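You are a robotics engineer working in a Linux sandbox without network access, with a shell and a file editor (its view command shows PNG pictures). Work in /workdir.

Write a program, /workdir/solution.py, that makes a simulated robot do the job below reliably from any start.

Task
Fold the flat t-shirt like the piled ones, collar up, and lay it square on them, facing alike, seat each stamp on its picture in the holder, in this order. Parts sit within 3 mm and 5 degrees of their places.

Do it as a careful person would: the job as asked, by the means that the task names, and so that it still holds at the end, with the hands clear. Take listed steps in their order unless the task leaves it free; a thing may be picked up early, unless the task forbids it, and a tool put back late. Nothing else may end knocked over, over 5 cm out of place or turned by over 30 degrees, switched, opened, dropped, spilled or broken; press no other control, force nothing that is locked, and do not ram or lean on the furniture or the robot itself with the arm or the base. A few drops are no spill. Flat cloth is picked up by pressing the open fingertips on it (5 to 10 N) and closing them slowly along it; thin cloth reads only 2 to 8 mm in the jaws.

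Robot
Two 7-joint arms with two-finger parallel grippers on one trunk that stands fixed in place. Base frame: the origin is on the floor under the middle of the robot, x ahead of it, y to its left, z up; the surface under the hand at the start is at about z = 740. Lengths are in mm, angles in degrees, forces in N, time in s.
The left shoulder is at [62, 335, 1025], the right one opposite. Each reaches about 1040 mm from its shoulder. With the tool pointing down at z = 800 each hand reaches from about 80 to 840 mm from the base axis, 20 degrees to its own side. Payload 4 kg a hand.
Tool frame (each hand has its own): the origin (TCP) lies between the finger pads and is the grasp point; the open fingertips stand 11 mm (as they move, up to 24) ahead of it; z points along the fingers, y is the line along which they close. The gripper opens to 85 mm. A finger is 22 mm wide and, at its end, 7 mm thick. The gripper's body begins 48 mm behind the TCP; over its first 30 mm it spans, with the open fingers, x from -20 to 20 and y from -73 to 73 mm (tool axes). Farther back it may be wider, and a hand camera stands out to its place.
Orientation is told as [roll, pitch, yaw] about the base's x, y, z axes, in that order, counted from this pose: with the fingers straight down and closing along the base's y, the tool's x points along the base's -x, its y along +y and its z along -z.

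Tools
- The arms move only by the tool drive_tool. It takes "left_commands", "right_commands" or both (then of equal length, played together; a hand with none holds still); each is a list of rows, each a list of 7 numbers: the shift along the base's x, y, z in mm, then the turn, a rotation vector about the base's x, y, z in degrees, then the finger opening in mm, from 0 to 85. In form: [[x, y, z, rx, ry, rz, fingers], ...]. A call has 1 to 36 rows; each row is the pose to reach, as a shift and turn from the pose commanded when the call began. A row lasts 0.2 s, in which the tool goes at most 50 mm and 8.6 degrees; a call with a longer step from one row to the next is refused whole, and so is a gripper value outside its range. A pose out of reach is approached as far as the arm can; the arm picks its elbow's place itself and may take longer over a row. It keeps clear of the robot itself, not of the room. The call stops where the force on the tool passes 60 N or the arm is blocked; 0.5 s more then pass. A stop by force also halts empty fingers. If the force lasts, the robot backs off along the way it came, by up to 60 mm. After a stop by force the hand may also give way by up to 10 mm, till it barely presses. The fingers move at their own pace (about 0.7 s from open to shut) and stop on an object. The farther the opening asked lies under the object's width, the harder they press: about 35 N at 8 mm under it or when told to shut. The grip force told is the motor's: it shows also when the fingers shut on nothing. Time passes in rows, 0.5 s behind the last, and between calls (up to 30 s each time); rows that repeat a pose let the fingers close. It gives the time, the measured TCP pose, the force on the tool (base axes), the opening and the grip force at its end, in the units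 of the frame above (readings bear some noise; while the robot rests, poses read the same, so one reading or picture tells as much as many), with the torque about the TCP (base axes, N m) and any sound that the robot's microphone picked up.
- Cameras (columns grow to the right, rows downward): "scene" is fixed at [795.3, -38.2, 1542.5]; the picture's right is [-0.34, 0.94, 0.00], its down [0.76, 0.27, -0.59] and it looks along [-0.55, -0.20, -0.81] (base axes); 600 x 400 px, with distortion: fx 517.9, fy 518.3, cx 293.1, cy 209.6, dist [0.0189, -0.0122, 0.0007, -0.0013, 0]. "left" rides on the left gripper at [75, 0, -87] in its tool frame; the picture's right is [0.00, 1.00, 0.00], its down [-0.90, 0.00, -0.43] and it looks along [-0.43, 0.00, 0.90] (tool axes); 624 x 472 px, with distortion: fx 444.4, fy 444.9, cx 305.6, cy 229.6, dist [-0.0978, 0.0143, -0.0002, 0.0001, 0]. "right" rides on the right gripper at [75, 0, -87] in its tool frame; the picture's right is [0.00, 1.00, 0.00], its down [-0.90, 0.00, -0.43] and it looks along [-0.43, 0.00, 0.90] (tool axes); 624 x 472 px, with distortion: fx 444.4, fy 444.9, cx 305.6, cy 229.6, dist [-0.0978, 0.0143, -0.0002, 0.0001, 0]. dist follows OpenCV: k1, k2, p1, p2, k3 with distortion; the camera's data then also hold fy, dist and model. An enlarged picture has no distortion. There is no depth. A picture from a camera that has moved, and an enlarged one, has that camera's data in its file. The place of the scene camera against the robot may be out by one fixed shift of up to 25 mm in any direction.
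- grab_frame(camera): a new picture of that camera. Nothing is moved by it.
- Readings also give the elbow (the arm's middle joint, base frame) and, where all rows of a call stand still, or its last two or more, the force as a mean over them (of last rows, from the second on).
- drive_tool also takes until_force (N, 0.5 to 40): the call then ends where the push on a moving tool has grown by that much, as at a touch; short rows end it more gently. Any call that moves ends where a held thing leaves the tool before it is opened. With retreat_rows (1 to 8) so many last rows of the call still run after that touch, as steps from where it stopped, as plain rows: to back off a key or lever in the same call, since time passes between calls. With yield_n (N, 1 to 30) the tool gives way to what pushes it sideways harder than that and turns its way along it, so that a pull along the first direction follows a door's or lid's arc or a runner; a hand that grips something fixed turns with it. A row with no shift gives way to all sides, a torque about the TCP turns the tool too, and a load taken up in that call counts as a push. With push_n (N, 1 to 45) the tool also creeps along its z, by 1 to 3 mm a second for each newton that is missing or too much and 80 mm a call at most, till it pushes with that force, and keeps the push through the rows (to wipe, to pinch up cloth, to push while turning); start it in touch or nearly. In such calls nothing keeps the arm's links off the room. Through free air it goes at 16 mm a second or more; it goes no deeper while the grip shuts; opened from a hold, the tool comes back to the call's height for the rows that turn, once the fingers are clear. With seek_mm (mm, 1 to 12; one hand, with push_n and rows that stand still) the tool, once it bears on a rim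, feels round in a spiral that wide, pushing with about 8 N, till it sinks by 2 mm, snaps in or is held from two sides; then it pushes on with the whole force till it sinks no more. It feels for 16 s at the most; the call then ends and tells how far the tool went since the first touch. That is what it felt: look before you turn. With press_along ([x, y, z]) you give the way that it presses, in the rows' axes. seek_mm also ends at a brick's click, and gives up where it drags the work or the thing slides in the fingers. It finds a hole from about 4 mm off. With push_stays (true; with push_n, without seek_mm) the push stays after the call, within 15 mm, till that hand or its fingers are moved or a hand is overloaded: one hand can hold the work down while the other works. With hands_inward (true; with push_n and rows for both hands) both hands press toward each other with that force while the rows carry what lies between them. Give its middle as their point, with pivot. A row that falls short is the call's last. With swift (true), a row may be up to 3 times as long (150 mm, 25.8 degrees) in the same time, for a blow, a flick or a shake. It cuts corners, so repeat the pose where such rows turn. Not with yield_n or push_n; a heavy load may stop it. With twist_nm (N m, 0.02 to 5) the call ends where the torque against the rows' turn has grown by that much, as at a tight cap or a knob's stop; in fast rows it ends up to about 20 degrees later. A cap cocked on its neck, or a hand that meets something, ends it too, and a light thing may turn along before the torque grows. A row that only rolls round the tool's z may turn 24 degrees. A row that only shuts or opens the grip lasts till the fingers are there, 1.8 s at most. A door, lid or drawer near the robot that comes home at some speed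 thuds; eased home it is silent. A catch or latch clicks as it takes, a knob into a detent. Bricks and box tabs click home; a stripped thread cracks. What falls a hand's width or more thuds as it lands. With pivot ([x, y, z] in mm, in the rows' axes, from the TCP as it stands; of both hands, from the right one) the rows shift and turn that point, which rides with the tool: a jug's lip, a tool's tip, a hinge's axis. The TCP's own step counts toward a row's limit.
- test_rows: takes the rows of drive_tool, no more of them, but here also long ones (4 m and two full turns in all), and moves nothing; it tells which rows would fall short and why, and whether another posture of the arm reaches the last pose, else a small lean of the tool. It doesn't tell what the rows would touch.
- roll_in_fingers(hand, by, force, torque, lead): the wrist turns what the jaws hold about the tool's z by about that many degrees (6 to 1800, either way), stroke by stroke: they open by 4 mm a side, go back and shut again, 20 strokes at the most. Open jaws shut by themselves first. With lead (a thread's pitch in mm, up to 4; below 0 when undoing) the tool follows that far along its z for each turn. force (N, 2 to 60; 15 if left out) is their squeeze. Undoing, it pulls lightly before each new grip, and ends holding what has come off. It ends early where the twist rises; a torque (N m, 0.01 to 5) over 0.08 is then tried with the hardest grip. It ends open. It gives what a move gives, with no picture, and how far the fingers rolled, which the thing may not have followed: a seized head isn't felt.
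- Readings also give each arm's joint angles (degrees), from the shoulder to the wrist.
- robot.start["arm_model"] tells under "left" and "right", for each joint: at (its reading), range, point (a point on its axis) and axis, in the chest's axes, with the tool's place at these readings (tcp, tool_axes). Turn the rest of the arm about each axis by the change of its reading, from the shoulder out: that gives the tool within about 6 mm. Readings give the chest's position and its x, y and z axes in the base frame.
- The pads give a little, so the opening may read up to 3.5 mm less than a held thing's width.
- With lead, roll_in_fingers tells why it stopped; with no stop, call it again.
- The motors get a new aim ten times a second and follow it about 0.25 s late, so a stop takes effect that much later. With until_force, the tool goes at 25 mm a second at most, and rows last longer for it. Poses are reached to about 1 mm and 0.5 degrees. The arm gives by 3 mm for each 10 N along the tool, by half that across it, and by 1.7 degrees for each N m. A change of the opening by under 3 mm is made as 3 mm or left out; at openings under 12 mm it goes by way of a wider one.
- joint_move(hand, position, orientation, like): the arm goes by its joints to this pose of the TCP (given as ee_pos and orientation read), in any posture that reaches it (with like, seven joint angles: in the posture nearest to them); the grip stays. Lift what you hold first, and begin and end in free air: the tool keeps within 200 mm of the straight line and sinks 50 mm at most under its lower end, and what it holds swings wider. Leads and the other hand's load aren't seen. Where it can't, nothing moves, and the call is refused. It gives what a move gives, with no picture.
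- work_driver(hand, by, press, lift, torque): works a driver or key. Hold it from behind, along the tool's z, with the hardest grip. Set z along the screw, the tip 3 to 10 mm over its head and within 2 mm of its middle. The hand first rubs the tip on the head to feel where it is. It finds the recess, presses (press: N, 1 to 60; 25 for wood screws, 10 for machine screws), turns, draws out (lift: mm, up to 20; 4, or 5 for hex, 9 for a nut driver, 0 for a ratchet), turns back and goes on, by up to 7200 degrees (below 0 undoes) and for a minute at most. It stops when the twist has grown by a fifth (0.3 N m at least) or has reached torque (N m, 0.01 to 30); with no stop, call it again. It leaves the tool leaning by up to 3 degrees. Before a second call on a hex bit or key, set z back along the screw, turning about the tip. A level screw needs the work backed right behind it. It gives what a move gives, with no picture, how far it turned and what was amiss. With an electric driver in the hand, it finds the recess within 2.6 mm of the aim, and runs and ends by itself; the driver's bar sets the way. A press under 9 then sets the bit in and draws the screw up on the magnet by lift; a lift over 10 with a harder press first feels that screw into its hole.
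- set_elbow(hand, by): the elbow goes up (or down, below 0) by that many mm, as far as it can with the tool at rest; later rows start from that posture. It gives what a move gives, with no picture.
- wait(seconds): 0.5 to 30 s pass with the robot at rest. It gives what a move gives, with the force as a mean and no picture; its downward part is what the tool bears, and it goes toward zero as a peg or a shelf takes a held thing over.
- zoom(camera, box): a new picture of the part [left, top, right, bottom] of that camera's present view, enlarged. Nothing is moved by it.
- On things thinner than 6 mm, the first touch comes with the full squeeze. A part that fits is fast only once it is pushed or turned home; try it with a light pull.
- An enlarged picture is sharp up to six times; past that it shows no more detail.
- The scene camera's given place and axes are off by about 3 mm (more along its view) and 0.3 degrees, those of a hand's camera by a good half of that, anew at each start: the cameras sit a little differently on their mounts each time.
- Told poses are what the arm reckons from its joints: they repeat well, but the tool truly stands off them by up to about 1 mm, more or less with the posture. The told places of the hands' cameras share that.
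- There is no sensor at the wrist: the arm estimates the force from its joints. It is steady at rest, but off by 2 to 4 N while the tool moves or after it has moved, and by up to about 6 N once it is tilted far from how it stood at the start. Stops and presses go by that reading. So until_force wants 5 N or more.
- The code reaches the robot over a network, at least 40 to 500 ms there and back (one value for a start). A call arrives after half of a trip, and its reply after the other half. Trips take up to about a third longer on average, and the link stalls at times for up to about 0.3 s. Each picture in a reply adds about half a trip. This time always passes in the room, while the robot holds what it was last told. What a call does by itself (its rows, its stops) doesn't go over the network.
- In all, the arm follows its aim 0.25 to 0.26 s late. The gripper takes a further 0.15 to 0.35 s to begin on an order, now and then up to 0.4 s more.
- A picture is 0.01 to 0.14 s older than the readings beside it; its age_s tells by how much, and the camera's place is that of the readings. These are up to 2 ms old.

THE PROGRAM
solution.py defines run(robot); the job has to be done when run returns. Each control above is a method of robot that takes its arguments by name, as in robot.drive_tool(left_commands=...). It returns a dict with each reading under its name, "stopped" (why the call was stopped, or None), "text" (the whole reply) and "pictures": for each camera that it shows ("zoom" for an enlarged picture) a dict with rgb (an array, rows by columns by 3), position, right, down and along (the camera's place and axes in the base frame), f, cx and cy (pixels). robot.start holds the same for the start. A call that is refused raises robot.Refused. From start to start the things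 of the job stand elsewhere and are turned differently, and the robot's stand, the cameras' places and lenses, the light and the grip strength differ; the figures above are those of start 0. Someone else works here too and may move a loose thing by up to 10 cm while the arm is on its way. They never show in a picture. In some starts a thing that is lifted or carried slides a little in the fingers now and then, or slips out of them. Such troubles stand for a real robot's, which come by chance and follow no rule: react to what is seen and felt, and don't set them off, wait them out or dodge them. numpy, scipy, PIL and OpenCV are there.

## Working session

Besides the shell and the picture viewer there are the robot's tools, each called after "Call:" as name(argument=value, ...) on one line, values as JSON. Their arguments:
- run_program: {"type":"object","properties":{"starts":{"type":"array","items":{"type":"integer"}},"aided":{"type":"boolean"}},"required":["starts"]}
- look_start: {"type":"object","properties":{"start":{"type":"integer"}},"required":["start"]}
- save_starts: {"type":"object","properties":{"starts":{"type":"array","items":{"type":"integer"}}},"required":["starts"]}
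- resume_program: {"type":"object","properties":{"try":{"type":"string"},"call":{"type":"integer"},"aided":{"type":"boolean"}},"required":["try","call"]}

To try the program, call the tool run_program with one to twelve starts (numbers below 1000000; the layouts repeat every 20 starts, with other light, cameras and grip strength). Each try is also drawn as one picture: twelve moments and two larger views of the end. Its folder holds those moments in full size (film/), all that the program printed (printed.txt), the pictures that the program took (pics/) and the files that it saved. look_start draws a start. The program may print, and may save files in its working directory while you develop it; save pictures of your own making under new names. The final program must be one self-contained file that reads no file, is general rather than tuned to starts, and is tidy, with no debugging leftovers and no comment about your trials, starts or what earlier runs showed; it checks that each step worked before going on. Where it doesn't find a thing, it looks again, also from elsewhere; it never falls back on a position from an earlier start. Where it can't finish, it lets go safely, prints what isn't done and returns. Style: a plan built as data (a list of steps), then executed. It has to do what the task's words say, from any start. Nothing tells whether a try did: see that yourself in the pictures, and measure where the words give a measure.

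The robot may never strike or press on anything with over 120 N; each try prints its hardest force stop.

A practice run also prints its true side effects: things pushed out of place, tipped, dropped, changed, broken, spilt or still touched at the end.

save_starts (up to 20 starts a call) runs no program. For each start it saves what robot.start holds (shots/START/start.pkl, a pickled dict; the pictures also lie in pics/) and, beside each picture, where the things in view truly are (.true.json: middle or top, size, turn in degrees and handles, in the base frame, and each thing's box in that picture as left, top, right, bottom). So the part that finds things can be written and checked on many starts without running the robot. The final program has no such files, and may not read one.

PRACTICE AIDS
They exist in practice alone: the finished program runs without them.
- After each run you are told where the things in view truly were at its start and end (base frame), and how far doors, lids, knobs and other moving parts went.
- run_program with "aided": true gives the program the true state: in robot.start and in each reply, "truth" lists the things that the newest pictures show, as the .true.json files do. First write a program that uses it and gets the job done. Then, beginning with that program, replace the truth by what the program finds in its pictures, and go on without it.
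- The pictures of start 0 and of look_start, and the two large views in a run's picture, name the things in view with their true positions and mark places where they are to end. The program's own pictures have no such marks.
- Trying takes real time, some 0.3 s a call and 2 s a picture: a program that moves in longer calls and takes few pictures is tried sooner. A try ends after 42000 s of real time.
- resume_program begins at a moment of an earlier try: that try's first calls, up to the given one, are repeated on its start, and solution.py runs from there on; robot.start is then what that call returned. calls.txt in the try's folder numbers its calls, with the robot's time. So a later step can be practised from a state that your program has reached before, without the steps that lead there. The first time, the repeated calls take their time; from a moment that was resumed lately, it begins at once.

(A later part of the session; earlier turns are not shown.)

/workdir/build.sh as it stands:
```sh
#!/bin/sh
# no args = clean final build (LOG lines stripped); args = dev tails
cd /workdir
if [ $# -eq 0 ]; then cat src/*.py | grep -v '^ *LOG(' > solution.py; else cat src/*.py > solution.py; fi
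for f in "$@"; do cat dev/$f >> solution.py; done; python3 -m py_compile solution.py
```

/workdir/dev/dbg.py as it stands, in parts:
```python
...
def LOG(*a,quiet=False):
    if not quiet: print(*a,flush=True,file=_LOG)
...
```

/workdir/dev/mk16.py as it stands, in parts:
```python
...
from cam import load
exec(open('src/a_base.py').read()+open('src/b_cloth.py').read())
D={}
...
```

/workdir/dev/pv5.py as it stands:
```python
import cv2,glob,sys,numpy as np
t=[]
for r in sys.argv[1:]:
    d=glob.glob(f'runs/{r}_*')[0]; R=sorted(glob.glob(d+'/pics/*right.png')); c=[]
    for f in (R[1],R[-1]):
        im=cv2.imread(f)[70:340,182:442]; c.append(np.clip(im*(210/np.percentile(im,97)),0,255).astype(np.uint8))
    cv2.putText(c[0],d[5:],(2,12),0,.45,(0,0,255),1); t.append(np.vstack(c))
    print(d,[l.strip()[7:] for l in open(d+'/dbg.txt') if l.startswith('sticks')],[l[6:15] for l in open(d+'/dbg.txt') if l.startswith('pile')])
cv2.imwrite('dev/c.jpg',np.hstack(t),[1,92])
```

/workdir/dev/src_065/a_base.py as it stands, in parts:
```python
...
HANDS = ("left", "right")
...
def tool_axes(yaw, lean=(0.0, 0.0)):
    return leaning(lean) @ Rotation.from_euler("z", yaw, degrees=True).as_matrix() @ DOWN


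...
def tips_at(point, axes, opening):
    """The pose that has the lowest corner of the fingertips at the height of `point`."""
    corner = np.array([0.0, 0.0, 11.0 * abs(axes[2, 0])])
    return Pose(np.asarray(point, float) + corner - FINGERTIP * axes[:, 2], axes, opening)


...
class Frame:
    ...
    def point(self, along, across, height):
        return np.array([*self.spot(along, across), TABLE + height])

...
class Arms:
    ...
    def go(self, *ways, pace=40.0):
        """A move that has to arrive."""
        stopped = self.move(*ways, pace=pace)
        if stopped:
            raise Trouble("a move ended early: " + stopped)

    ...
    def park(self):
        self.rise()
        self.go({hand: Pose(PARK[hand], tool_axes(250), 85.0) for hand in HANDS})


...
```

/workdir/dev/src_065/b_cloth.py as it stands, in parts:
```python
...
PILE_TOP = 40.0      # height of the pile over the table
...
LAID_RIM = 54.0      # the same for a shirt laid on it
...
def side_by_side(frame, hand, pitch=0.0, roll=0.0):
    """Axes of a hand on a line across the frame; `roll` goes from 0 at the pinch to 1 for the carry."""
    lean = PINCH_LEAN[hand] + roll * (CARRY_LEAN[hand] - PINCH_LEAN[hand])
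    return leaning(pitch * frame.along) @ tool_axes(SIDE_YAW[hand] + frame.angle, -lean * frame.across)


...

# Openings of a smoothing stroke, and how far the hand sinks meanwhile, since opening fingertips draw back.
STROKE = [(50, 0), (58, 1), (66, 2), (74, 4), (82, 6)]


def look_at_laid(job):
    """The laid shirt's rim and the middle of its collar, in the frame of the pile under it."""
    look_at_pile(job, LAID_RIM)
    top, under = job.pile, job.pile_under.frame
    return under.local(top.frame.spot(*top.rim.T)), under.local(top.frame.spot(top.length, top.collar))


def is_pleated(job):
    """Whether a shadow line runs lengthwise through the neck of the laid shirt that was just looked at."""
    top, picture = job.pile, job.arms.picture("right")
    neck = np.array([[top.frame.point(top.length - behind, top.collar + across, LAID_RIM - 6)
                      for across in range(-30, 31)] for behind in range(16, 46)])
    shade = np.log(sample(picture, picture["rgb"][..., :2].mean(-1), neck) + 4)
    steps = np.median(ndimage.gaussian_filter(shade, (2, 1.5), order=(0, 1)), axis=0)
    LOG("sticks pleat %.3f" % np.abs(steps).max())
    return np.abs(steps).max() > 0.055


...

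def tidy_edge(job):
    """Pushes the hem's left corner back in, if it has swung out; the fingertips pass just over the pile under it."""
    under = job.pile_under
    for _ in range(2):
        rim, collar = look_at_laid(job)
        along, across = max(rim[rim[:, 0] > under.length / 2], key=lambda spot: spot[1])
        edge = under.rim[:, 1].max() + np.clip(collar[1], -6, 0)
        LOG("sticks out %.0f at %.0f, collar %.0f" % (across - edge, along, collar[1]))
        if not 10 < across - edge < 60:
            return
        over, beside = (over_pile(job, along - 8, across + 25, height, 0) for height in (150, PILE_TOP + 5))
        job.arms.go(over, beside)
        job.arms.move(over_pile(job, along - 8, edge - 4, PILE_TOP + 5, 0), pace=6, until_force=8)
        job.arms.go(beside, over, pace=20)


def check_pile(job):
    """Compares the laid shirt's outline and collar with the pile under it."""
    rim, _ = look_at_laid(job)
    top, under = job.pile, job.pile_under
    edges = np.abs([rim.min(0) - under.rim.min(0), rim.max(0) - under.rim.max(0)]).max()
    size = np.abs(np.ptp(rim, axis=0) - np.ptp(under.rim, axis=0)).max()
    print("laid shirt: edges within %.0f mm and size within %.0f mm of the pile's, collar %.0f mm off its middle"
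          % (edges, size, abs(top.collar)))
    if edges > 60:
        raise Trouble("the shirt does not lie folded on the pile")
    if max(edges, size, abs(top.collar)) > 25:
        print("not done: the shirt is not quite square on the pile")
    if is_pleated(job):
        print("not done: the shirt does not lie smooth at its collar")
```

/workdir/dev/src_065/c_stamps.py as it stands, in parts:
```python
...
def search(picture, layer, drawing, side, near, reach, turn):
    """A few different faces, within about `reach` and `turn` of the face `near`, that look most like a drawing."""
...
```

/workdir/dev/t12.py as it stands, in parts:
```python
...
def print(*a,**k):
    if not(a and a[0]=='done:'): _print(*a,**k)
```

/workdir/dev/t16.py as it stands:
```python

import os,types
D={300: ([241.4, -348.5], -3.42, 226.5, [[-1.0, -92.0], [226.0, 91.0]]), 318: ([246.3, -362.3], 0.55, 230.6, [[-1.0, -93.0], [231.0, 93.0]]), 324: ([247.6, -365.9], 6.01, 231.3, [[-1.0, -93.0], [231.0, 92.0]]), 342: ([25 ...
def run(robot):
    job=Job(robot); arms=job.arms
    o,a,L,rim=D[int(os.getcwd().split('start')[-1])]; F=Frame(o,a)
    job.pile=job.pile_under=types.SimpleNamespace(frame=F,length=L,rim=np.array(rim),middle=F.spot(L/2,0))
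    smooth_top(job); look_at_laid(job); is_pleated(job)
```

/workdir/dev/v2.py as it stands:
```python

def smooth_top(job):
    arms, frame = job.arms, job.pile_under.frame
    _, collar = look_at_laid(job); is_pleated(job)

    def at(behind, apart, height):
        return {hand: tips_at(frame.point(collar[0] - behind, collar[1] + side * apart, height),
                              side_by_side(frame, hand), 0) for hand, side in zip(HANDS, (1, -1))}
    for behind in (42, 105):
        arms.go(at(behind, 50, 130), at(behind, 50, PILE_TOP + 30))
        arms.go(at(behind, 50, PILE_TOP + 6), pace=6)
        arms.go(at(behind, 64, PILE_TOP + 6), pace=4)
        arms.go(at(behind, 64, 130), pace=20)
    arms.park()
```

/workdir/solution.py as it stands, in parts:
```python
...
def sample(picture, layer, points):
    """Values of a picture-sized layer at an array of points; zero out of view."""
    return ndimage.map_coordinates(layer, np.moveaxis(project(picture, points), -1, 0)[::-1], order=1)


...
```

Call:
resume_program(try="069_start352", call=55, aided=true)

```text
start 352: the program crashed; ended at 159 s after 7 calls; force stops 0; side effects: none; picture: runs/071_start352/film.png
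truly, at the start (base frame, mm): stamped yellow t-shirt middle [512.0, 135.0, 742.0], its own corners (two of the hem, then the upper outer ends) [[293.0, 317.0, 742.0], [270.0, -15.0, 742.0], [609.0, -125.0, 743.0], [644.0, 378.0, 743.0]], the middle of its top edge [714.0, 120.0, 742.0], 100% lying open; wooden coffee stamp middle [266.0, -190.0, 749.0], turned -83.0 degrees; wooden cup stamp middle [365.0, -167.0, 749.0], turned -83.0 degrees; wooden steam stamp middle [444.0, -188.0, 749.0], turned -105.0 degrees; folded yellow t-shirt middle [363.0, -362.0, 771.0], turned -90.0 degrees; folded yellow t-shirt middle [373.0, -359.0, 750.0], turned -93.0 degrees; blue stamp holder middle [560.0, -350.0, 747.0], turned -90.0 degrees; brown ink cube middle [670.0, -400.0, 749.0], turned -90.0 degrees
truly, at the end (base frame, mm): stamped yellow t-shirt middle [362.0, -360.0, 796.0], its own corners (two of the hem, then the upper outer ends) [[459.0, -287.0, 783.0], [461.0, -384.0, 786.0], [394.0, -312.0, 797.0], [395.0, -410.0, 791.0]], the middle of its top edge [471.0, -350.0, 783.0], 25% lying open; wooden coffee stamp middle [266.0, -190.0, 749.0], turned -83.0 degrees; wooden cup stamp middle [365.0, -167.0, 749.0], turned -83.0 degrees; wooden steam stamp middle [444.0, -188.0, 749.0], turned -105.0 degrees; folded yellow t-shirt middle [363.0, -362.0, 771.0], turned -90.0 degrees; folded yellow t-shirt middle [373.0, -359.0, 750.0], turned -93.0 degrees; blue stamp holder middle [560.0, -350.0, 747.0], turned -90.0 degrees
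Traceback (most recent call last):
  File "solution.py", line 1330, in run
    smooth_top(job); look_at_laid(job); is_pleated(job)
    ~~~~~~~~~~^^^^^
  File "solution.py", line 1321, in smooth_top
    arms.go(at(behind, 64, 130), pace=20)
    ~~~~~~~^^^^^^^^^^^^^^^^^^^^^^^^^^^^^^
  File "solution.py", line 174, in go
    raise Trouble("a move ended early: " + stopped)
<run_path>.Trouble: a move ended early: a hand fell short of its aim
```

```bash
cd /workdir && python3 dev/pv5.py 070 071; grep smooth runs/070*/dbg.txt | cut -c1-170
```

```text
runs/070_start342 ['pleat 0.246'] ['227 x 178']
runs/071_start352 ['pleat 0.139'] ['236 x 183']
  #smooth_t t138 w1003 l 451 -299 816 F 1 2 1 op 0.0 E 296 73 1259 j7 -114 | r 438 -399 810 F -1 2 1 op 0.0 E 293 -213 1355 j7 -45 
  #smooth_t t139 w1020 l 451 -299 795 F 1 4 3 op 0.0 E 302 71 1251 j7 -112 | r 439 -398 789 F -1 1 7 op 0.0 E 308 -212 1344 j7 -42 
  #smooth_t t140 w1061 l 452 -287 792 F 1 2 4 op 0.0 E 305 78 1256 j7 -110 | r 439 -405 788 F 1 16 12 op 0.0 E 311 -218 1343 j7 -41 
  #smooth_t t142 w1085 l 452 -283 871 F 1 6 -2 op 0.0 E 284 92 1290 j7 -115 | r 433 -408 858 F 0 22 -14 op 0.0 E 261 -209 1374 j7 -50 
```

View /workdir/dev/c.jpg

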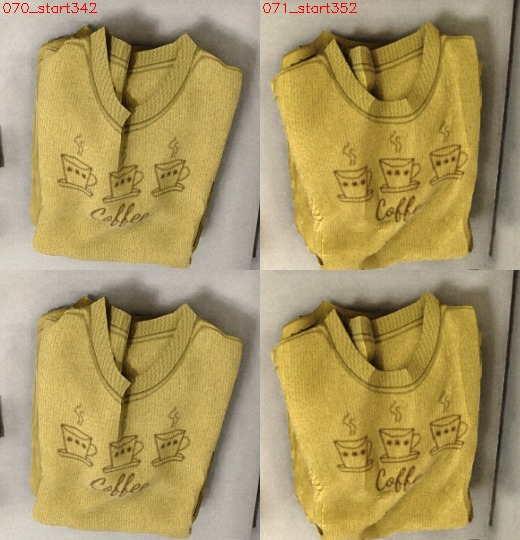

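```bash
cd /workdir && ./build.sh && cmp solution.py dev/clean_065.txt && echo "clean restored"; grep smooth runs/071*/dbg.txt | cut -c1-170; ls runs/070_start342/film
```

```text
clean restored
  #smooth_t t153 w948 l 447 -303 815 F 1 -2 -1 op 0.0 E 279 67 1270 j7 -119 | r 447 -403 810 F 1 0 -0 op 0.0 E 296 -225 1357 j7 -41 
  #smooth_t t155 w968 l 447 -303 791 F 2 -2 2 op 0.0 E 284 61 1258 j7 -118 | r 447 -403 789 F -1 -0 9 op 0.0 E 309 -228 1348 j7 -39 
  #smooth_t t157 w1007 l 447 -289 791 F 1 -3 2 op 0.0 E 289 72 1266 j7 -116 | r 447 -406 789 F 0 20 14 op 0.0 E 311 -228 1347 j7 -38 
  #smooth_t t159 w1027 l 447 -289 874 F 2 -2 -1 op 0.0 E 260 85 1303 j7 -122 | r 444 -410 855 F 1 35 -21 op 0.0 E 266 -217 1374 j7 -46 
00_0s.png
01_19s.png
02_27s.png
03_46s.png
04_57s.png
05_70s.png
06_76s.png
07_87s.png
08_108s.png
09_122s.png
10_130s.png
11_142s.png
```

View /workdir/runs/070_start342/film.png

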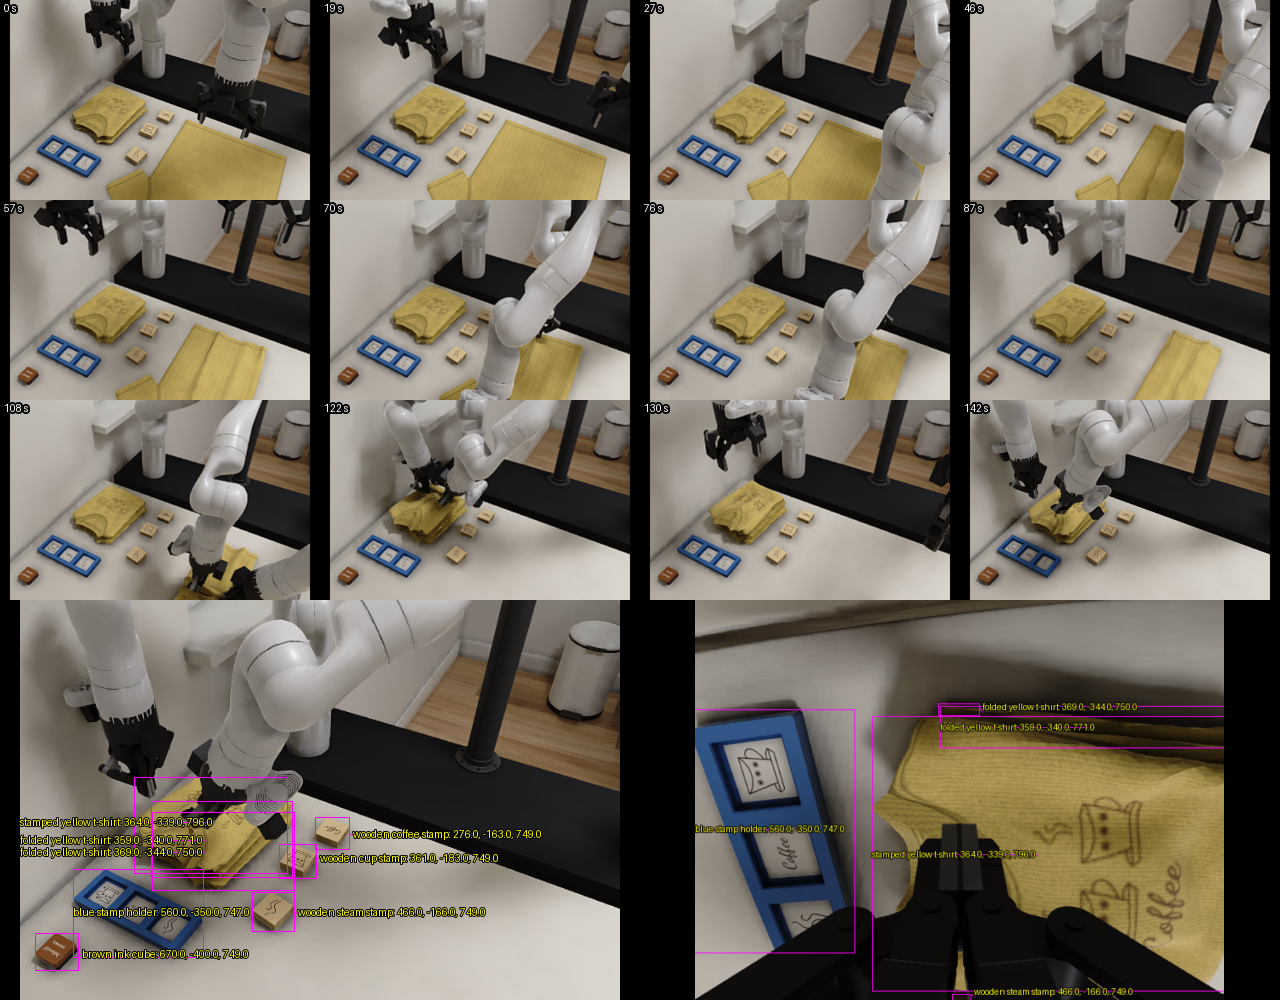

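```bash
cd /workdir && python3 - <<'E'
import glob,re
for d in sorted(glob.glob('runs/045_*')+glob.glob('runs/038_*')+glob.glob('runs/040_*')):
    o=[]
    for l in open(d+'/dbg.txt'):
        if '#fold_ont' in l and '| r' in l:
            m=re.search(r'\| r (\S+) (\S+) (\S+) F (\S+) (\S+) (\S+)',l); x,y,z,fx,fy,fz=map(float,m.groups())
            if y<-300: o.append('%.0f:%+.0f'%(y,fy))
    print(d[5:].replace('start',''),' '.join(o[:3]),end=' | ')
E
cat > dev/v2.py <<'E'

def smooth_top(job):
    arms, frame = job.arms, job.pile_under.frame
    _, collar = look_at_laid(job); is_pleated(job)
    axes = {"left": side_by_side(frame, "left"), "right": tool_axes(180 + frame.angle, -10 * frame.across)}

    def at(behind, apart, height):
        return {hand: tips_at(frame.point(collar[0] - behind, collar[1] + side * apart, height), axes[hand], 0)
                for hand, side in zip(HANDS, (1, -1))}
    for behind in (42, 105):
        arms.go(at(behind, 50, 110), at(behind, 50, PILE_TOP + 30))
        arms.go(at(behind, 50, PILE_TOP + 7), at(behind, 64, PILE_TOP + 7), pace=5)
        arms.go(at(behind, 64, 110), pace=20)
    arms.park()
E
./build.sh dbg.py v2.py t16.py
```

```text
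038_12 -394:-1 -396:-0 -394:-2 | 038_203 -381:-1 -385:-0 -385:-1 | 038_255 -435:-1 -437:-1 -438:-0 | 038_256 -370:-0 -376:-1 -378:-2 | 038_257 -388:-0 -386:-0 -384:-1 | 038_262 -390:+0 -375:+1 -363:-0 | 038_267 -376:-0 -381:+2 -383:+1 | 038_268 -389:+1 -378:+0 -372:+2 | 038_270 -389:-2 -388:+1 -385:-0 | 038_271 -433:+0 -423:+0 -418:+2 | 038_275 -432:-1 -434:-1 -437:+1 | 038_277 -387:+0 -385:+1 -384:+2 | 040_203 -381:-0 -385:-0 -386:+0 | 040_256 -369:+1 -375:-1 -377:-0 | 040_257 -387:+0 -384:-1 -382:-0 | 040_262 -389:-0 -373:+0 -363:-1 | 040_270 -388:+0 -386:+1 -384:-0 | 040_277 -387:+2 -385:+1 -383:+0 | 040_285 -379:+1 -375:+1 -369:-1 | 040_286 -374:-0 -378:+0 -378:+1 | 040_288 -388:-2 -380:-1 -373:-1 | 040_289 -373:-0 -383:+0 -387:-2 | 040_291 -434:+0 -426:-0 -420:-2 | 040_293 -392:+1 -388:+1 -387:-1 | 045_291  | 045_298  | 045_300  | 045_301  | 045_305  | 045_309  | 045_312  | 045_313  | 045_314  | 045_315  | 
```

Call:
resume_program(try="069_start342", call=53, aided=true)

```text
start 342: the program ran to its end; ended at 155 s after 14 calls; force stops 0; side effects: none; picture: runs/072_start342/film.png
truly, at the start (base frame, mm): stamped yellow t-shirt middle [481.0, 70.0, 742.0], its own corners (two of the hem, then the upper outer ends) [[250.0, 237.0, 742.0], [250.0, -96.0, 742.0], [596.0, -182.0, 743.0], [596.0, 322.0, 743.0]], the middle of its top edge [684.0, 70.0, 742.0], 100% lying open; wooden coffee stamp middle [276.0, -163.0, 749.0], turned -91.0 degrees; wooden cup stamp middle [361.0, -183.0, 749.0], turned -90.0 degrees; wooden steam stamp middle [466.0, -166.0, 749.0], turned -100.0 degrees; folded yellow t-shirt middle [359.0, -340.0, 771.0], turned -97.0 degrees; folded yellow t-shirt middle [369.0, -344.0, 750.0], turned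 -100.0 degrees; blue stamp holder middle [560.0, -350.0, 747.0], turned -90.0 degrees; brown ink cube middle [670.0, -400.0, 749.0], turned -90.0 degrees
truly, at the end (base frame, mm): stamped yellow t-shirt middle [364.0, -340.0, 796.0], its own corners (two of the hem, then the upper outer ends) [[478.0, -325.0, 790.0], [458.0, -387.0, 793.0], [411.0, -295.0, 802.0], [412.0, -369.0, 788.0]], the middle of its top edge [468.0, -346.0, 783.0], 25% lying open; wooden coffee stamp middle [276.0, -163.0, 749.0], turned -91.0 degrees; wooden cup stamp middle [361.0, -183.0, 749.0], turned -90.0 degrees; wooden steam stamp middle [466.0, -166.0, 749.0], turned -100.0 degrees; folded yellow t-shirt middle [359.0, -340.0, 771.0], turned -97.0 degrees; folded yellow t-shirt middle [369.0, -344.0, 750.0], turned -100.0 degrees; blue stamp holder middle [560.0, -350.0, 747.0], turned -90.0 degrees; brown ink cube middle [670.0, -400.0, 749.0], turned -90.0 degrees
```

Call:
resume_program(try="069_start352", call=55, aided=true)

```text
start 352: the program ran to its end; ended at 172 s after 14 calls; force stops 0; side effects: none; picture: runs/073_start352/film.png
truly, at the start (base frame, mm): stamped yellow t-shirt middle [512.0, 135.0, 742.0], its own corners (two of the hem, then the upper outer ends) [[293.0, 317.0, 742.0], [270.0, -15.0, 742.0], [609.0, -125.0, 743.0], [644.0, 378.0, 743.0]], the middle of its top edge [714.0, 120.0, 742.0], 100% lying open; wooden coffee stamp middle [266.0, -190.0, 749.0], turned -83.0 degrees; wooden cup stamp middle [365.0, -167.0, 749.0], turned -83.0 degrees; wooden steam stamp middle [444.0, -188.0, 749.0], turned -105.0 degrees; folded yellow t-shirt middle [363.0, -362.0, 771.0], turned -90.0 degrees; folded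 yellow t-shirt middle [373.0, -359.0, 750.0], turned -93.0 degrees; blue stamp holder middle [560.0, -350.0, 747.0], turned -90.0 degrees; brown ink cube middle [670.0, -400.0, 749.0], turned -90.0 degrees
truly, at the end (base frame, mm): stamped yellow t-shirt middle [362.0, -361.0, 795.0], its own corners (two of the hem, then the upper outer ends) [[458.0, -291.0, 783.0], [461.0, -386.0, 787.0], [394.0, -313.0, 796.0], [394.0, -411.0, 790.0]], the middle of its top edge [471.0, -355.0, 783.0], 26% lying open; wooden coffee stamp middle [266.0, -190.0, 749.0], turned -83.0 degrees; wooden cup stamp middle [365.0, -167.0, 749.0], turned -83.0 degrees; wooden steam stamp middle [444.0, -188.0, 749.0], turned -105.0 degrees; folded yellow t-shirt middle [363.0, -362.0, 771.0], turned -90.0 degrees; folded yellow t-shirt middle [373.0, -359.0, 750.0], turned -93.0 degrees; blue stamp holder middle [560.0, -350.0, 747.0], turned -90.0 degrees
```

```bash
cd /workdir && ./build.sh && python3 dev/pv5.py 072 073; grep -h smooth runs/07[23]*/dbg.txt | sed 's/E [-0-9 ]*j7 [-0-9]*//g' | cut -c1-130
```

```text
runs/072_start342 ['pleat 0.254', 'pleat 0.117'] ['227 x 178', '228 x 183']
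runs/073_start352 ['pleat 0.139', 'pleat 0.009'] ['237 x 184', '233 x 191']
  #smooth_t t137 w10 l 450 -299 814 F 0 4 0 op 0.0  | r 438 -399 810 F -0 2 1 op 0.0  
  #smooth_t t140 w51 l 453 -286 794 F 0 2 0 op 0.0  | r 438 -410 789 F 1 6 7 op 0.0  
  #smooth_t t141 w66 l 452 -285 855 F -0 4 1 op 0.0  | r 436 -413 848 F -1 1 0 op 0.0  
  #smooth_t t143 w75 l 389 -291 816 F 0 6 -1 op 0.0  | r 376 -391 810 F -0 2 -0 op 0.0  
  #smooth_t t145 w101 l 389 -278 793 F 0 -1 1 op 0.0  | r 375 -402 789 F 2 8 7 op 0.0  
  #smooth_t t147 w114 l 390 -278 855 F 2 3 1 op 0.0  | r 374 -406 848 F -0 2 -1 op 0.0  
  #smooth_t t153 w8 l 447 -304 815 F 1 -2 -0 op 0.0  | r 446 -405 809 F 1 1 -1 op 0.0  
  #smooth_t t156 w34 l 447 -290 793 F 2 -2 0 op 0.0  | r 449 -416 790 F -1 4 3 op 0.0  
  #smooth_t t157 w52 l 447 -290 856 F 2 -1 -1 op 0.0  | r 446 -420 848 F 0 1 -2 op 0.0  
  #smooth_t t159 w57 l 385 -303 814 F -0 -2 0 op 0.0  | r 383 -404 809 F -0 1 0 op 0.0  
  #smooth_t t161 w91 l 383 -292 794 F 1 -4 3 op 0.0  | r 385 -415 791 F 0 8 8 op 0.0  
  #smooth_t t163 w110 l 384 -289 854 F 0 -2 -1 op 0.0  | r 383 -421 846 F -0 -0 -1 op 0.0  
```

View /workdir/dev/c.jpg

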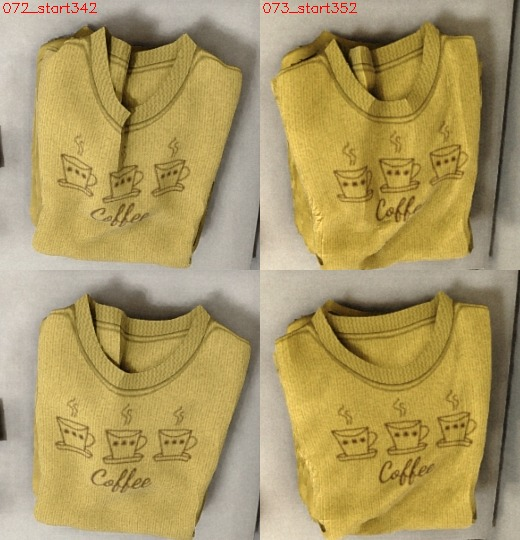

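```bash
cd /workdir
cat > dev/v2.py <<'E'

def smooth_top(job):
    arms, frame = job.arms, job.pile_under.frame
    axes = {"left": side_by_side(frame, "left"), "right": tool_axes(180 + frame.angle, -10 * frame.across)}
    deeper = {"left": 6, "right": 0}

    def at(behind, apart, height):
        return {hand: tips_at(frame.point(collar[0] - behind, collar[1] + side * apart, height - deeper[hand]), axes[hand], 0)
                for hand, side in zip(HANDS, (1, -1))}
    for n in range(2):
        _, collar = look_at_laid(job)
        if not is_pleated(job) and n:
            return
        for behind in (38, 105):
            arms.go(at(behind, 50, 110), at(behind, 50, PILE_TOP + 32))
            arms.go(at(behind, 50, PILE_TOP + 7), at(behind, 64, PILE_TOP + 7), pace=5)
            arms.go(at(behind, 64, 110), pace=20)
        arms.park()
E
./build.sh dbg.py v2.py t16.py
```

```text
(no output)
```

Call:
resume_program(try="069_start342", call=53, aided=true)

```text
start 342: the program ran to its end; ended at 157 s after 17 calls; force stops 0; side effects: none; picture: runs/074_start342/film.png
truly, at the start (base frame, mm): stamped yellow t-shirt middle [481.0, 70.0, 742.0], its own corners (two of the hem, then the upper outer ends) [[250.0, 237.0, 742.0], [250.0, -96.0, 742.0], [596.0, -182.0, 743.0], [596.0, 322.0, 743.0]], the middle of its top edge [684.0, 70.0, 742.0], 100% lying open; wooden coffee stamp middle [276.0, -163.0, 749.0], turned -91.0 degrees; wooden cup stamp middle [361.0, -183.0, 749.0], turned -90.0 degrees; wooden steam stamp middle [466.0, -166.0, 749.0], turned -100.0 degrees; folded yellow t-shirt middle [359.0, -340.0, 771.0], turned -97.0 degrees; folded yellow t-shirt middle [369.0, -344.0, 750.0], turned -100.0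 degrees; blue stamp holder middle [560.0, -350.0, 747.0], turned -90.0 degrees; brown ink cube middle [670.0, -400.0, 749.0], turned -90.0 degrees
truly, at the end (base frame, mm): stamped yellow t-shirt middle [364.0, -338.0, 795.0], its own corners (two of the hem, then the upper outer ends) [[476.0, -323.0, 788.0], [458.0, -384.0, 790.0], [411.0, -293.0, 801.0], [413.0, -368.0, 788.0]], the middle of its top edge [469.0, -343.0, 784.0], 25% lying open; wooden coffee stamp middle [276.0, -163.0, 749.0], turned -91.0 degrees; wooden cup stamp middle [361.0, -183.0, 749.0], turned -90.0 degrees; wooden steam stamp middle [466.0, -166.0, 749.0], turned -100.0 degrees; folded yellow t-shirt middle [359.0, -340.0, 771.0], turned -97.0 degrees; folded yellow t-shirt middle [369.0, -344.0, 750.0], turned -100.0 degrees; blue stamp holder middle [560.0, -350.0, 747.0], turned -90.0 degrees; brown ink cube middle [670.0, -400.0, 749.0], turned -90.0 degrees
```

Call:
resume_program(try="069_start351", call=57, aided=true)

```text
start 351: the program ran to its end; ended at 173 s after 17 calls; force stops 0; side effects: none; picture: runs/075_start351/film.png
truly, at the start (base frame, mm): stamped yellow t-shirt middle [481.0, 20.0, 742.0], its own corners (two of the hem, then the upper outer ends) [[249.0, 187.0, 742.0], [250.0, -146.0, 742.0], [596.0, -232.0, 743.0], [596.0, 273.0, 743.0]], the middle of its top edge [684.0, 20.0, 742.0], 100% lying open; wooden coffee stamp middle [288.0, -182.0, 749.0], turned -112.0 degrees; wooden cup stamp middle [368.0, -222.0, 749.0], turned -92.0 degrees; wooden steam stamp middle [451.0, -185.0, 749.0], turned -74.0 degrees; blue stamp holder middle [560.0, -400.0, 747.0], turned -90.0 degrees; folded yellow t-shirt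 middle [355.0, -395.0, 771.0], turned -93.0 degrees; folded yellow t-shirt middle [365.0, -395.0, 750.0], turned -96.0 degrees; brown ink cube middle [670.0, -450.0, 749.0], turned -90.0 degrees
truly, at the end (base frame, mm): stamped yellow t-shirt middle [355.0, -396.0, 794.0], its own corners (two of the hem, then the upper outer ends) [[453.0, -361.0, 788.0], [458.0, -482.0, 786.0], [410.0, -345.0, 798.0], [395.0, -411.0, 787.0]], the middle of its top edge [466.0, -385.0, 785.0], 27% lying open; wooden coffee stamp middle [288.0, -182.0, 749.0], turned -112.0 degrees; wooden cup stamp middle [368.0, -222.0, 749.0], turned -92.0 degrees; wooden steam stamp middle [451.0, -185.0, 749.0], turned -74.0 degrees; folded yellow t-shirt middle [355.0, -395.0, 771.0], turned -93.0 degrees; folded yellow t-shirt middle [365.0, -395.0, 750.0], turned -96.0 degrees; blue stamp holder middle [560.0, -400.0, 747.0], turned -90.0 degrees
```

Call:
resume_program(try="052_start324", call=56, aided=true)

```text
start 324: the program ran to its end; ended at 175 s after 17 calls; force stops 0; side effects: none; picture: runs/076_start324/film.png
truly, at the start (base frame, mm): stamped yellow t-shirt middle [490.0, 140.0, 742.0], its own corners (two of the hem, then the upper outer ends) [[258.0, 306.0, 742.0], [259.0, -27.0, 742.0], [606.0, -112.0, 743.0], [604.0, 393.0, 743.0]], the middle of its top edge [693.0, 141.0, 742.0], 100% lying open; wooden coffee stamp middle [259.0, -128.0, 749.0], turned -92.0 degrees; wooden cup stamp middle [374.0, -185.0, 749.0], turned -91.0 degrees; wooden steam stamp middle [454.0, -160.0, 749.0], turned -83.0 degrees; blue stamp holder middle [560.0, -350.0, 747.0], turned -90.0 degrees; folded yellow t-shirt middle [359.0, -355.0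, 771.0], turned -84.0 degrees; folded yellow t-shirt middle [371.0, -347.0, 750.0], turned -87.0 degrees; brown ink cube middle [670.0, -400.0, 749.0], turned -90.0 degrees
truly, at the end (base frame, mm): stamped yellow t-shirt middle [357.0, -352.0, 795.0], its own corners (two of the hem, then the upper outer ends) [[451.0, -266.0, 782.0], [458.0, -394.0, 783.0], [407.0, -299.0, 803.0], [406.0, -376.0, 787.0]], the middle of its top edge [462.0, -351.0, 783.0], 26% lying open; wooden coffee stamp middle [259.0, -128.0, 749.0], turned -92.0 degrees; wooden cup stamp middle [374.0, -185.0, 749.0], turned -91.0 degrees; wooden steam stamp middle [454.0, -160.0, 749.0], turned -83.0 degrees; folded yellow t-shirt middle [359.0, -355.0, 771.0], turned -84.0 degrees; folded yellow t-shirt middle [371.0, -347.0, 750.0], turned -87.0 degrees; blue stamp holder middle [560.0, -350.0, 747.0], turned -90.0 degrees; brown ink cube middle [670.0, -400.0, 749.0], turned -90.0 degrees
```

Call:
resume_program(try="052_start318", call=56, aided=true)

```text
start 318: the program ran to its end; ended at 167 s after 17 calls; force stops 0; side effects: none; picture: runs/077_start318/film.png
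truly, at the start (base frame, mm): stamped yellow t-shirt middle [493.0, 132.0, 742.0], its own corners (two of the hem, then the upper outer ends) [[257.0, 292.0, 742.0], [266.0, -41.0, 742.0], [615.0, -117.0, 743.0], [601.0, 388.0, 743.0]], the middle of its top edge [696.0, 138.0, 742.0], 100% lying open; wooden coffee stamp middle [252.0, -191.0, 749.0], turned -86.0 degrees; wooden cup stamp middle [333.0, -161.0, 749.0], turned -97.0 degrees; wooden steam stamp middle [419.0, -169.0, 749.0], turned -104.0 degrees; folded yellow t-shirt middle [353.0, -362.0, 771.0], turned -89.0 degrees; blue stamp holder middle [560.0, -350.0, 747.0], turned -90.0 degrees; folded yellow t-shirt middle [363.0, -358.0, 750.0], turned -92.0 degrees; brown ink cube middle [670.0, -400.0, 749.0], turned -90.0 degrees
truly, at the end (base frame, mm): stamped yellow t-shirt middle [355.0, -355.0, 795.0], its own corners (two of the hem, then the upper outer ends) [[462.0, -289.0, 790.0], [444.0, -405.0, 783.0], [395.0, -300.0, 797.0], [393.0, -375.0, 787.0]], the middle of its top edge [465.0, -342.0, 783.0], 26% lying open; wooden coffee stamp middle [252.0, -191.0, 749.0], turned -86.0 degrees; wooden cup stamp middle [333.0, -161.0, 749.0], turned -97.0 degrees; wooden steam stamp middle [419.0, -169.0, 749.0], turned -104.0 degrees; folded yellow t-shirt middle [353.0, -361.0, 771.0], turned -89.0 degrees; folded yellow t-shirt middle [363.0, -358.0, 750.0], turned -92.0 degrees; blue stamp holder middle [560.0, -350.0, 747.0], turned -90.0 degrees; brown ink cube middle [670.0, -400.0, 749.0], turned -90.0 degrees
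```

Call:
resume_program(try="065_start340", call=55, aided=true)

```text
start 340: the program ran to its end; ended at 153 s after 17 calls; force stops 0; side effects: none; picture: runs/078_start340/film.png
truly, at the start (base frame, mm): stamped yellow t-shirt middle [465.0, 134.0, 742.0], its own corners (two of the hem, then the upper outer ends) [[227.0, 291.0, 742.0], [240.0, -41.0, 742.0], [590.0, -113.0, 743.0], [570.0, 391.0, 743.0]], the middle of its top edge [668.0, 142.0, 742.0], 100% lying open; wooden coffee stamp middle [284.0, -156.0, 749.0], turned -69.0 degrees; wooden cup stamp middle [356.0, -164.0, 749.0], turned -75.0 degrees; wooden steam stamp middle [457.0, -136.0, 749.0], turned -107.0 degrees; folded yellow t-shirt middle [352.0, -352.0, 771.0], turned -93.0 degrees; folded yellow t-shirt middle [362.0, -353.0, 750.0], turned -96.0 degrees; blue stamp holder middle [560.0, -350.0, 747.0], turned -90.0 degrees; brown ink cube middle [670.0, -400.0, 749.0], turned -90.0 degrees
truly, at the end (base frame, mm): stamped yellow t-shirt middle [354.0, -344.0, 796.0], its own corners (two of the hem, then the upper outer ends) [[454.0, -315.0, 784.0], [450.0, -364.0, 790.0], [389.0, -299.0, 795.0], [387.0, -390.0, 794.0]], the middle of its top edge [463.0, -356.0, 783.0], 24% lying open; wooden coffee stamp middle [284.0, -156.0, 749.0], turned -69.0 degrees; wooden cup stamp middle [356.0, -164.0, 749.0], turned -75.0 degrees; wooden steam stamp middle [457.0, -136.0, 749.0], turned -107.0 degrees; folded yellow t-shirt middle [352.0, -349.0, 771.0], turned -93.0 degrees; folded yellow t-shirt middle [362.0, -349.0, 750.0], turned -96.0 degrees; blue stamp holder middle [560.0, -350.0, 747.0], turned -90.0 degrees; brown ink cube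 middle [670.0, -400.0, 749.0], turned -90.0 degrees
```

```bash
cd /workdir && ./build.sh && python3 dev/pv5.py 074 075 076 077 078; for r in 074 075 076 077 078; do grep -h smooth runs/$r*/dbg.txt | sed 's/E [-0-9 ]*j7 [-0-9]*//g;s/op 0.0//g' | awk 'NR%3==2' | cut -c22-130; done
```

```text
runs/074_start342 ['pleat 0.253', 'pleat 0.017', 'pleat 0.019'] ['227 x 178', '227 x 184', '227 x 185']
runs/075_start351 ['pleat 0.039', 'pleat 0.013', 'pleat 0.012'] ['239 x 192', '234 x 199', '233 x 200']
runs/076_start324 ['pleat 0.118', 'pleat 0.009', 'pleat 0.011'] ['234 x 193', '229 x 210', '230 x 209']
runs/077_start318 ['pleat 0.189', 'pleat 0.015', 'pleat 0.016'] ['234 x 189', '232 x 201', '232 x 201']
runs/078_start340 ['pleat 0.007', 'pleat 0.008', 'pleat 0.008'] ['232 x 178', '228 x 177', '227 x 177']
l 457 -288 792 F 0 2 4   | r 442 -410 789 F -0 6 7   
l 389 -281 792 F -0 -1 5   | r 375 -402 789 F 2 9 8   
 l 454 -326 787 F -0 -4 4   | r 446 -453 788 F 0 1 2   
 l 387 -325 792 F -2 -7 4   | r 379 -447 789 F -2 4 5   
l 435 -282 792 F -1 -4 5   | r 448 -405 789 F -1 3 4   
l 369 -291 794 F -0 -7 8   | r 382 -410 790 F -1 6 6   
l 448 -285 790 F 0 -5 4   | r 449 -410 788 F 2 2 1   
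 l 380 -287 792 F -1 -6 6   | r 382 -408 790 F 0 5 8   
 l 442 -309 791 F 1 -5 5   | r 434 -431 788 F 1 4 5   
 l 374 -308 796 F -0 -8 10   | r 367 -428 788 F 3 3 5   
```

View /workdir/dev/c.jpg

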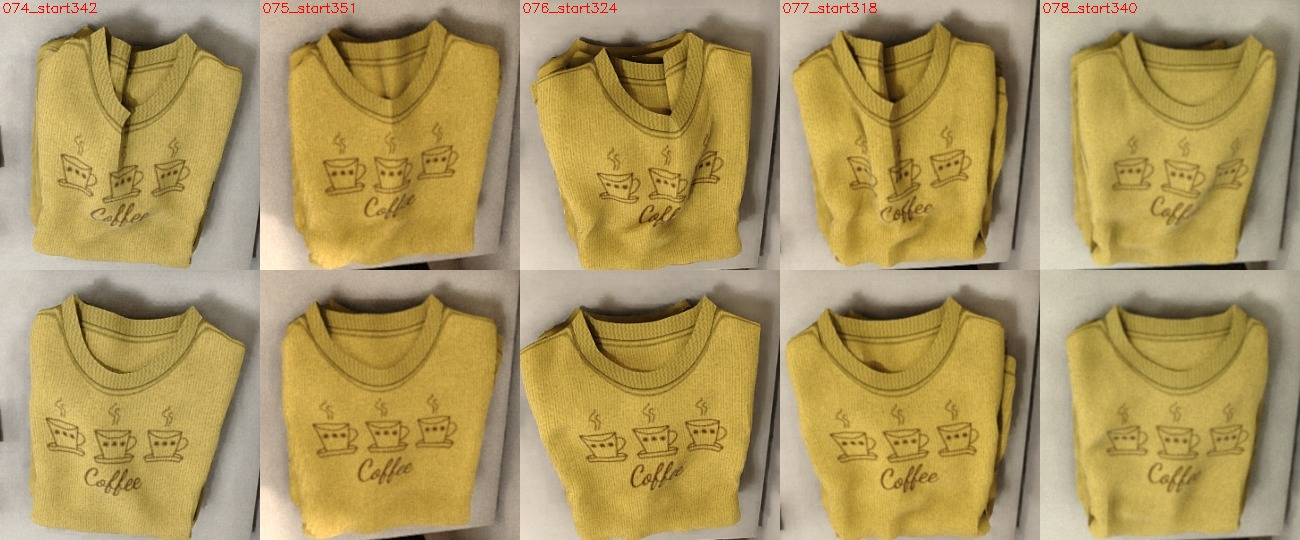

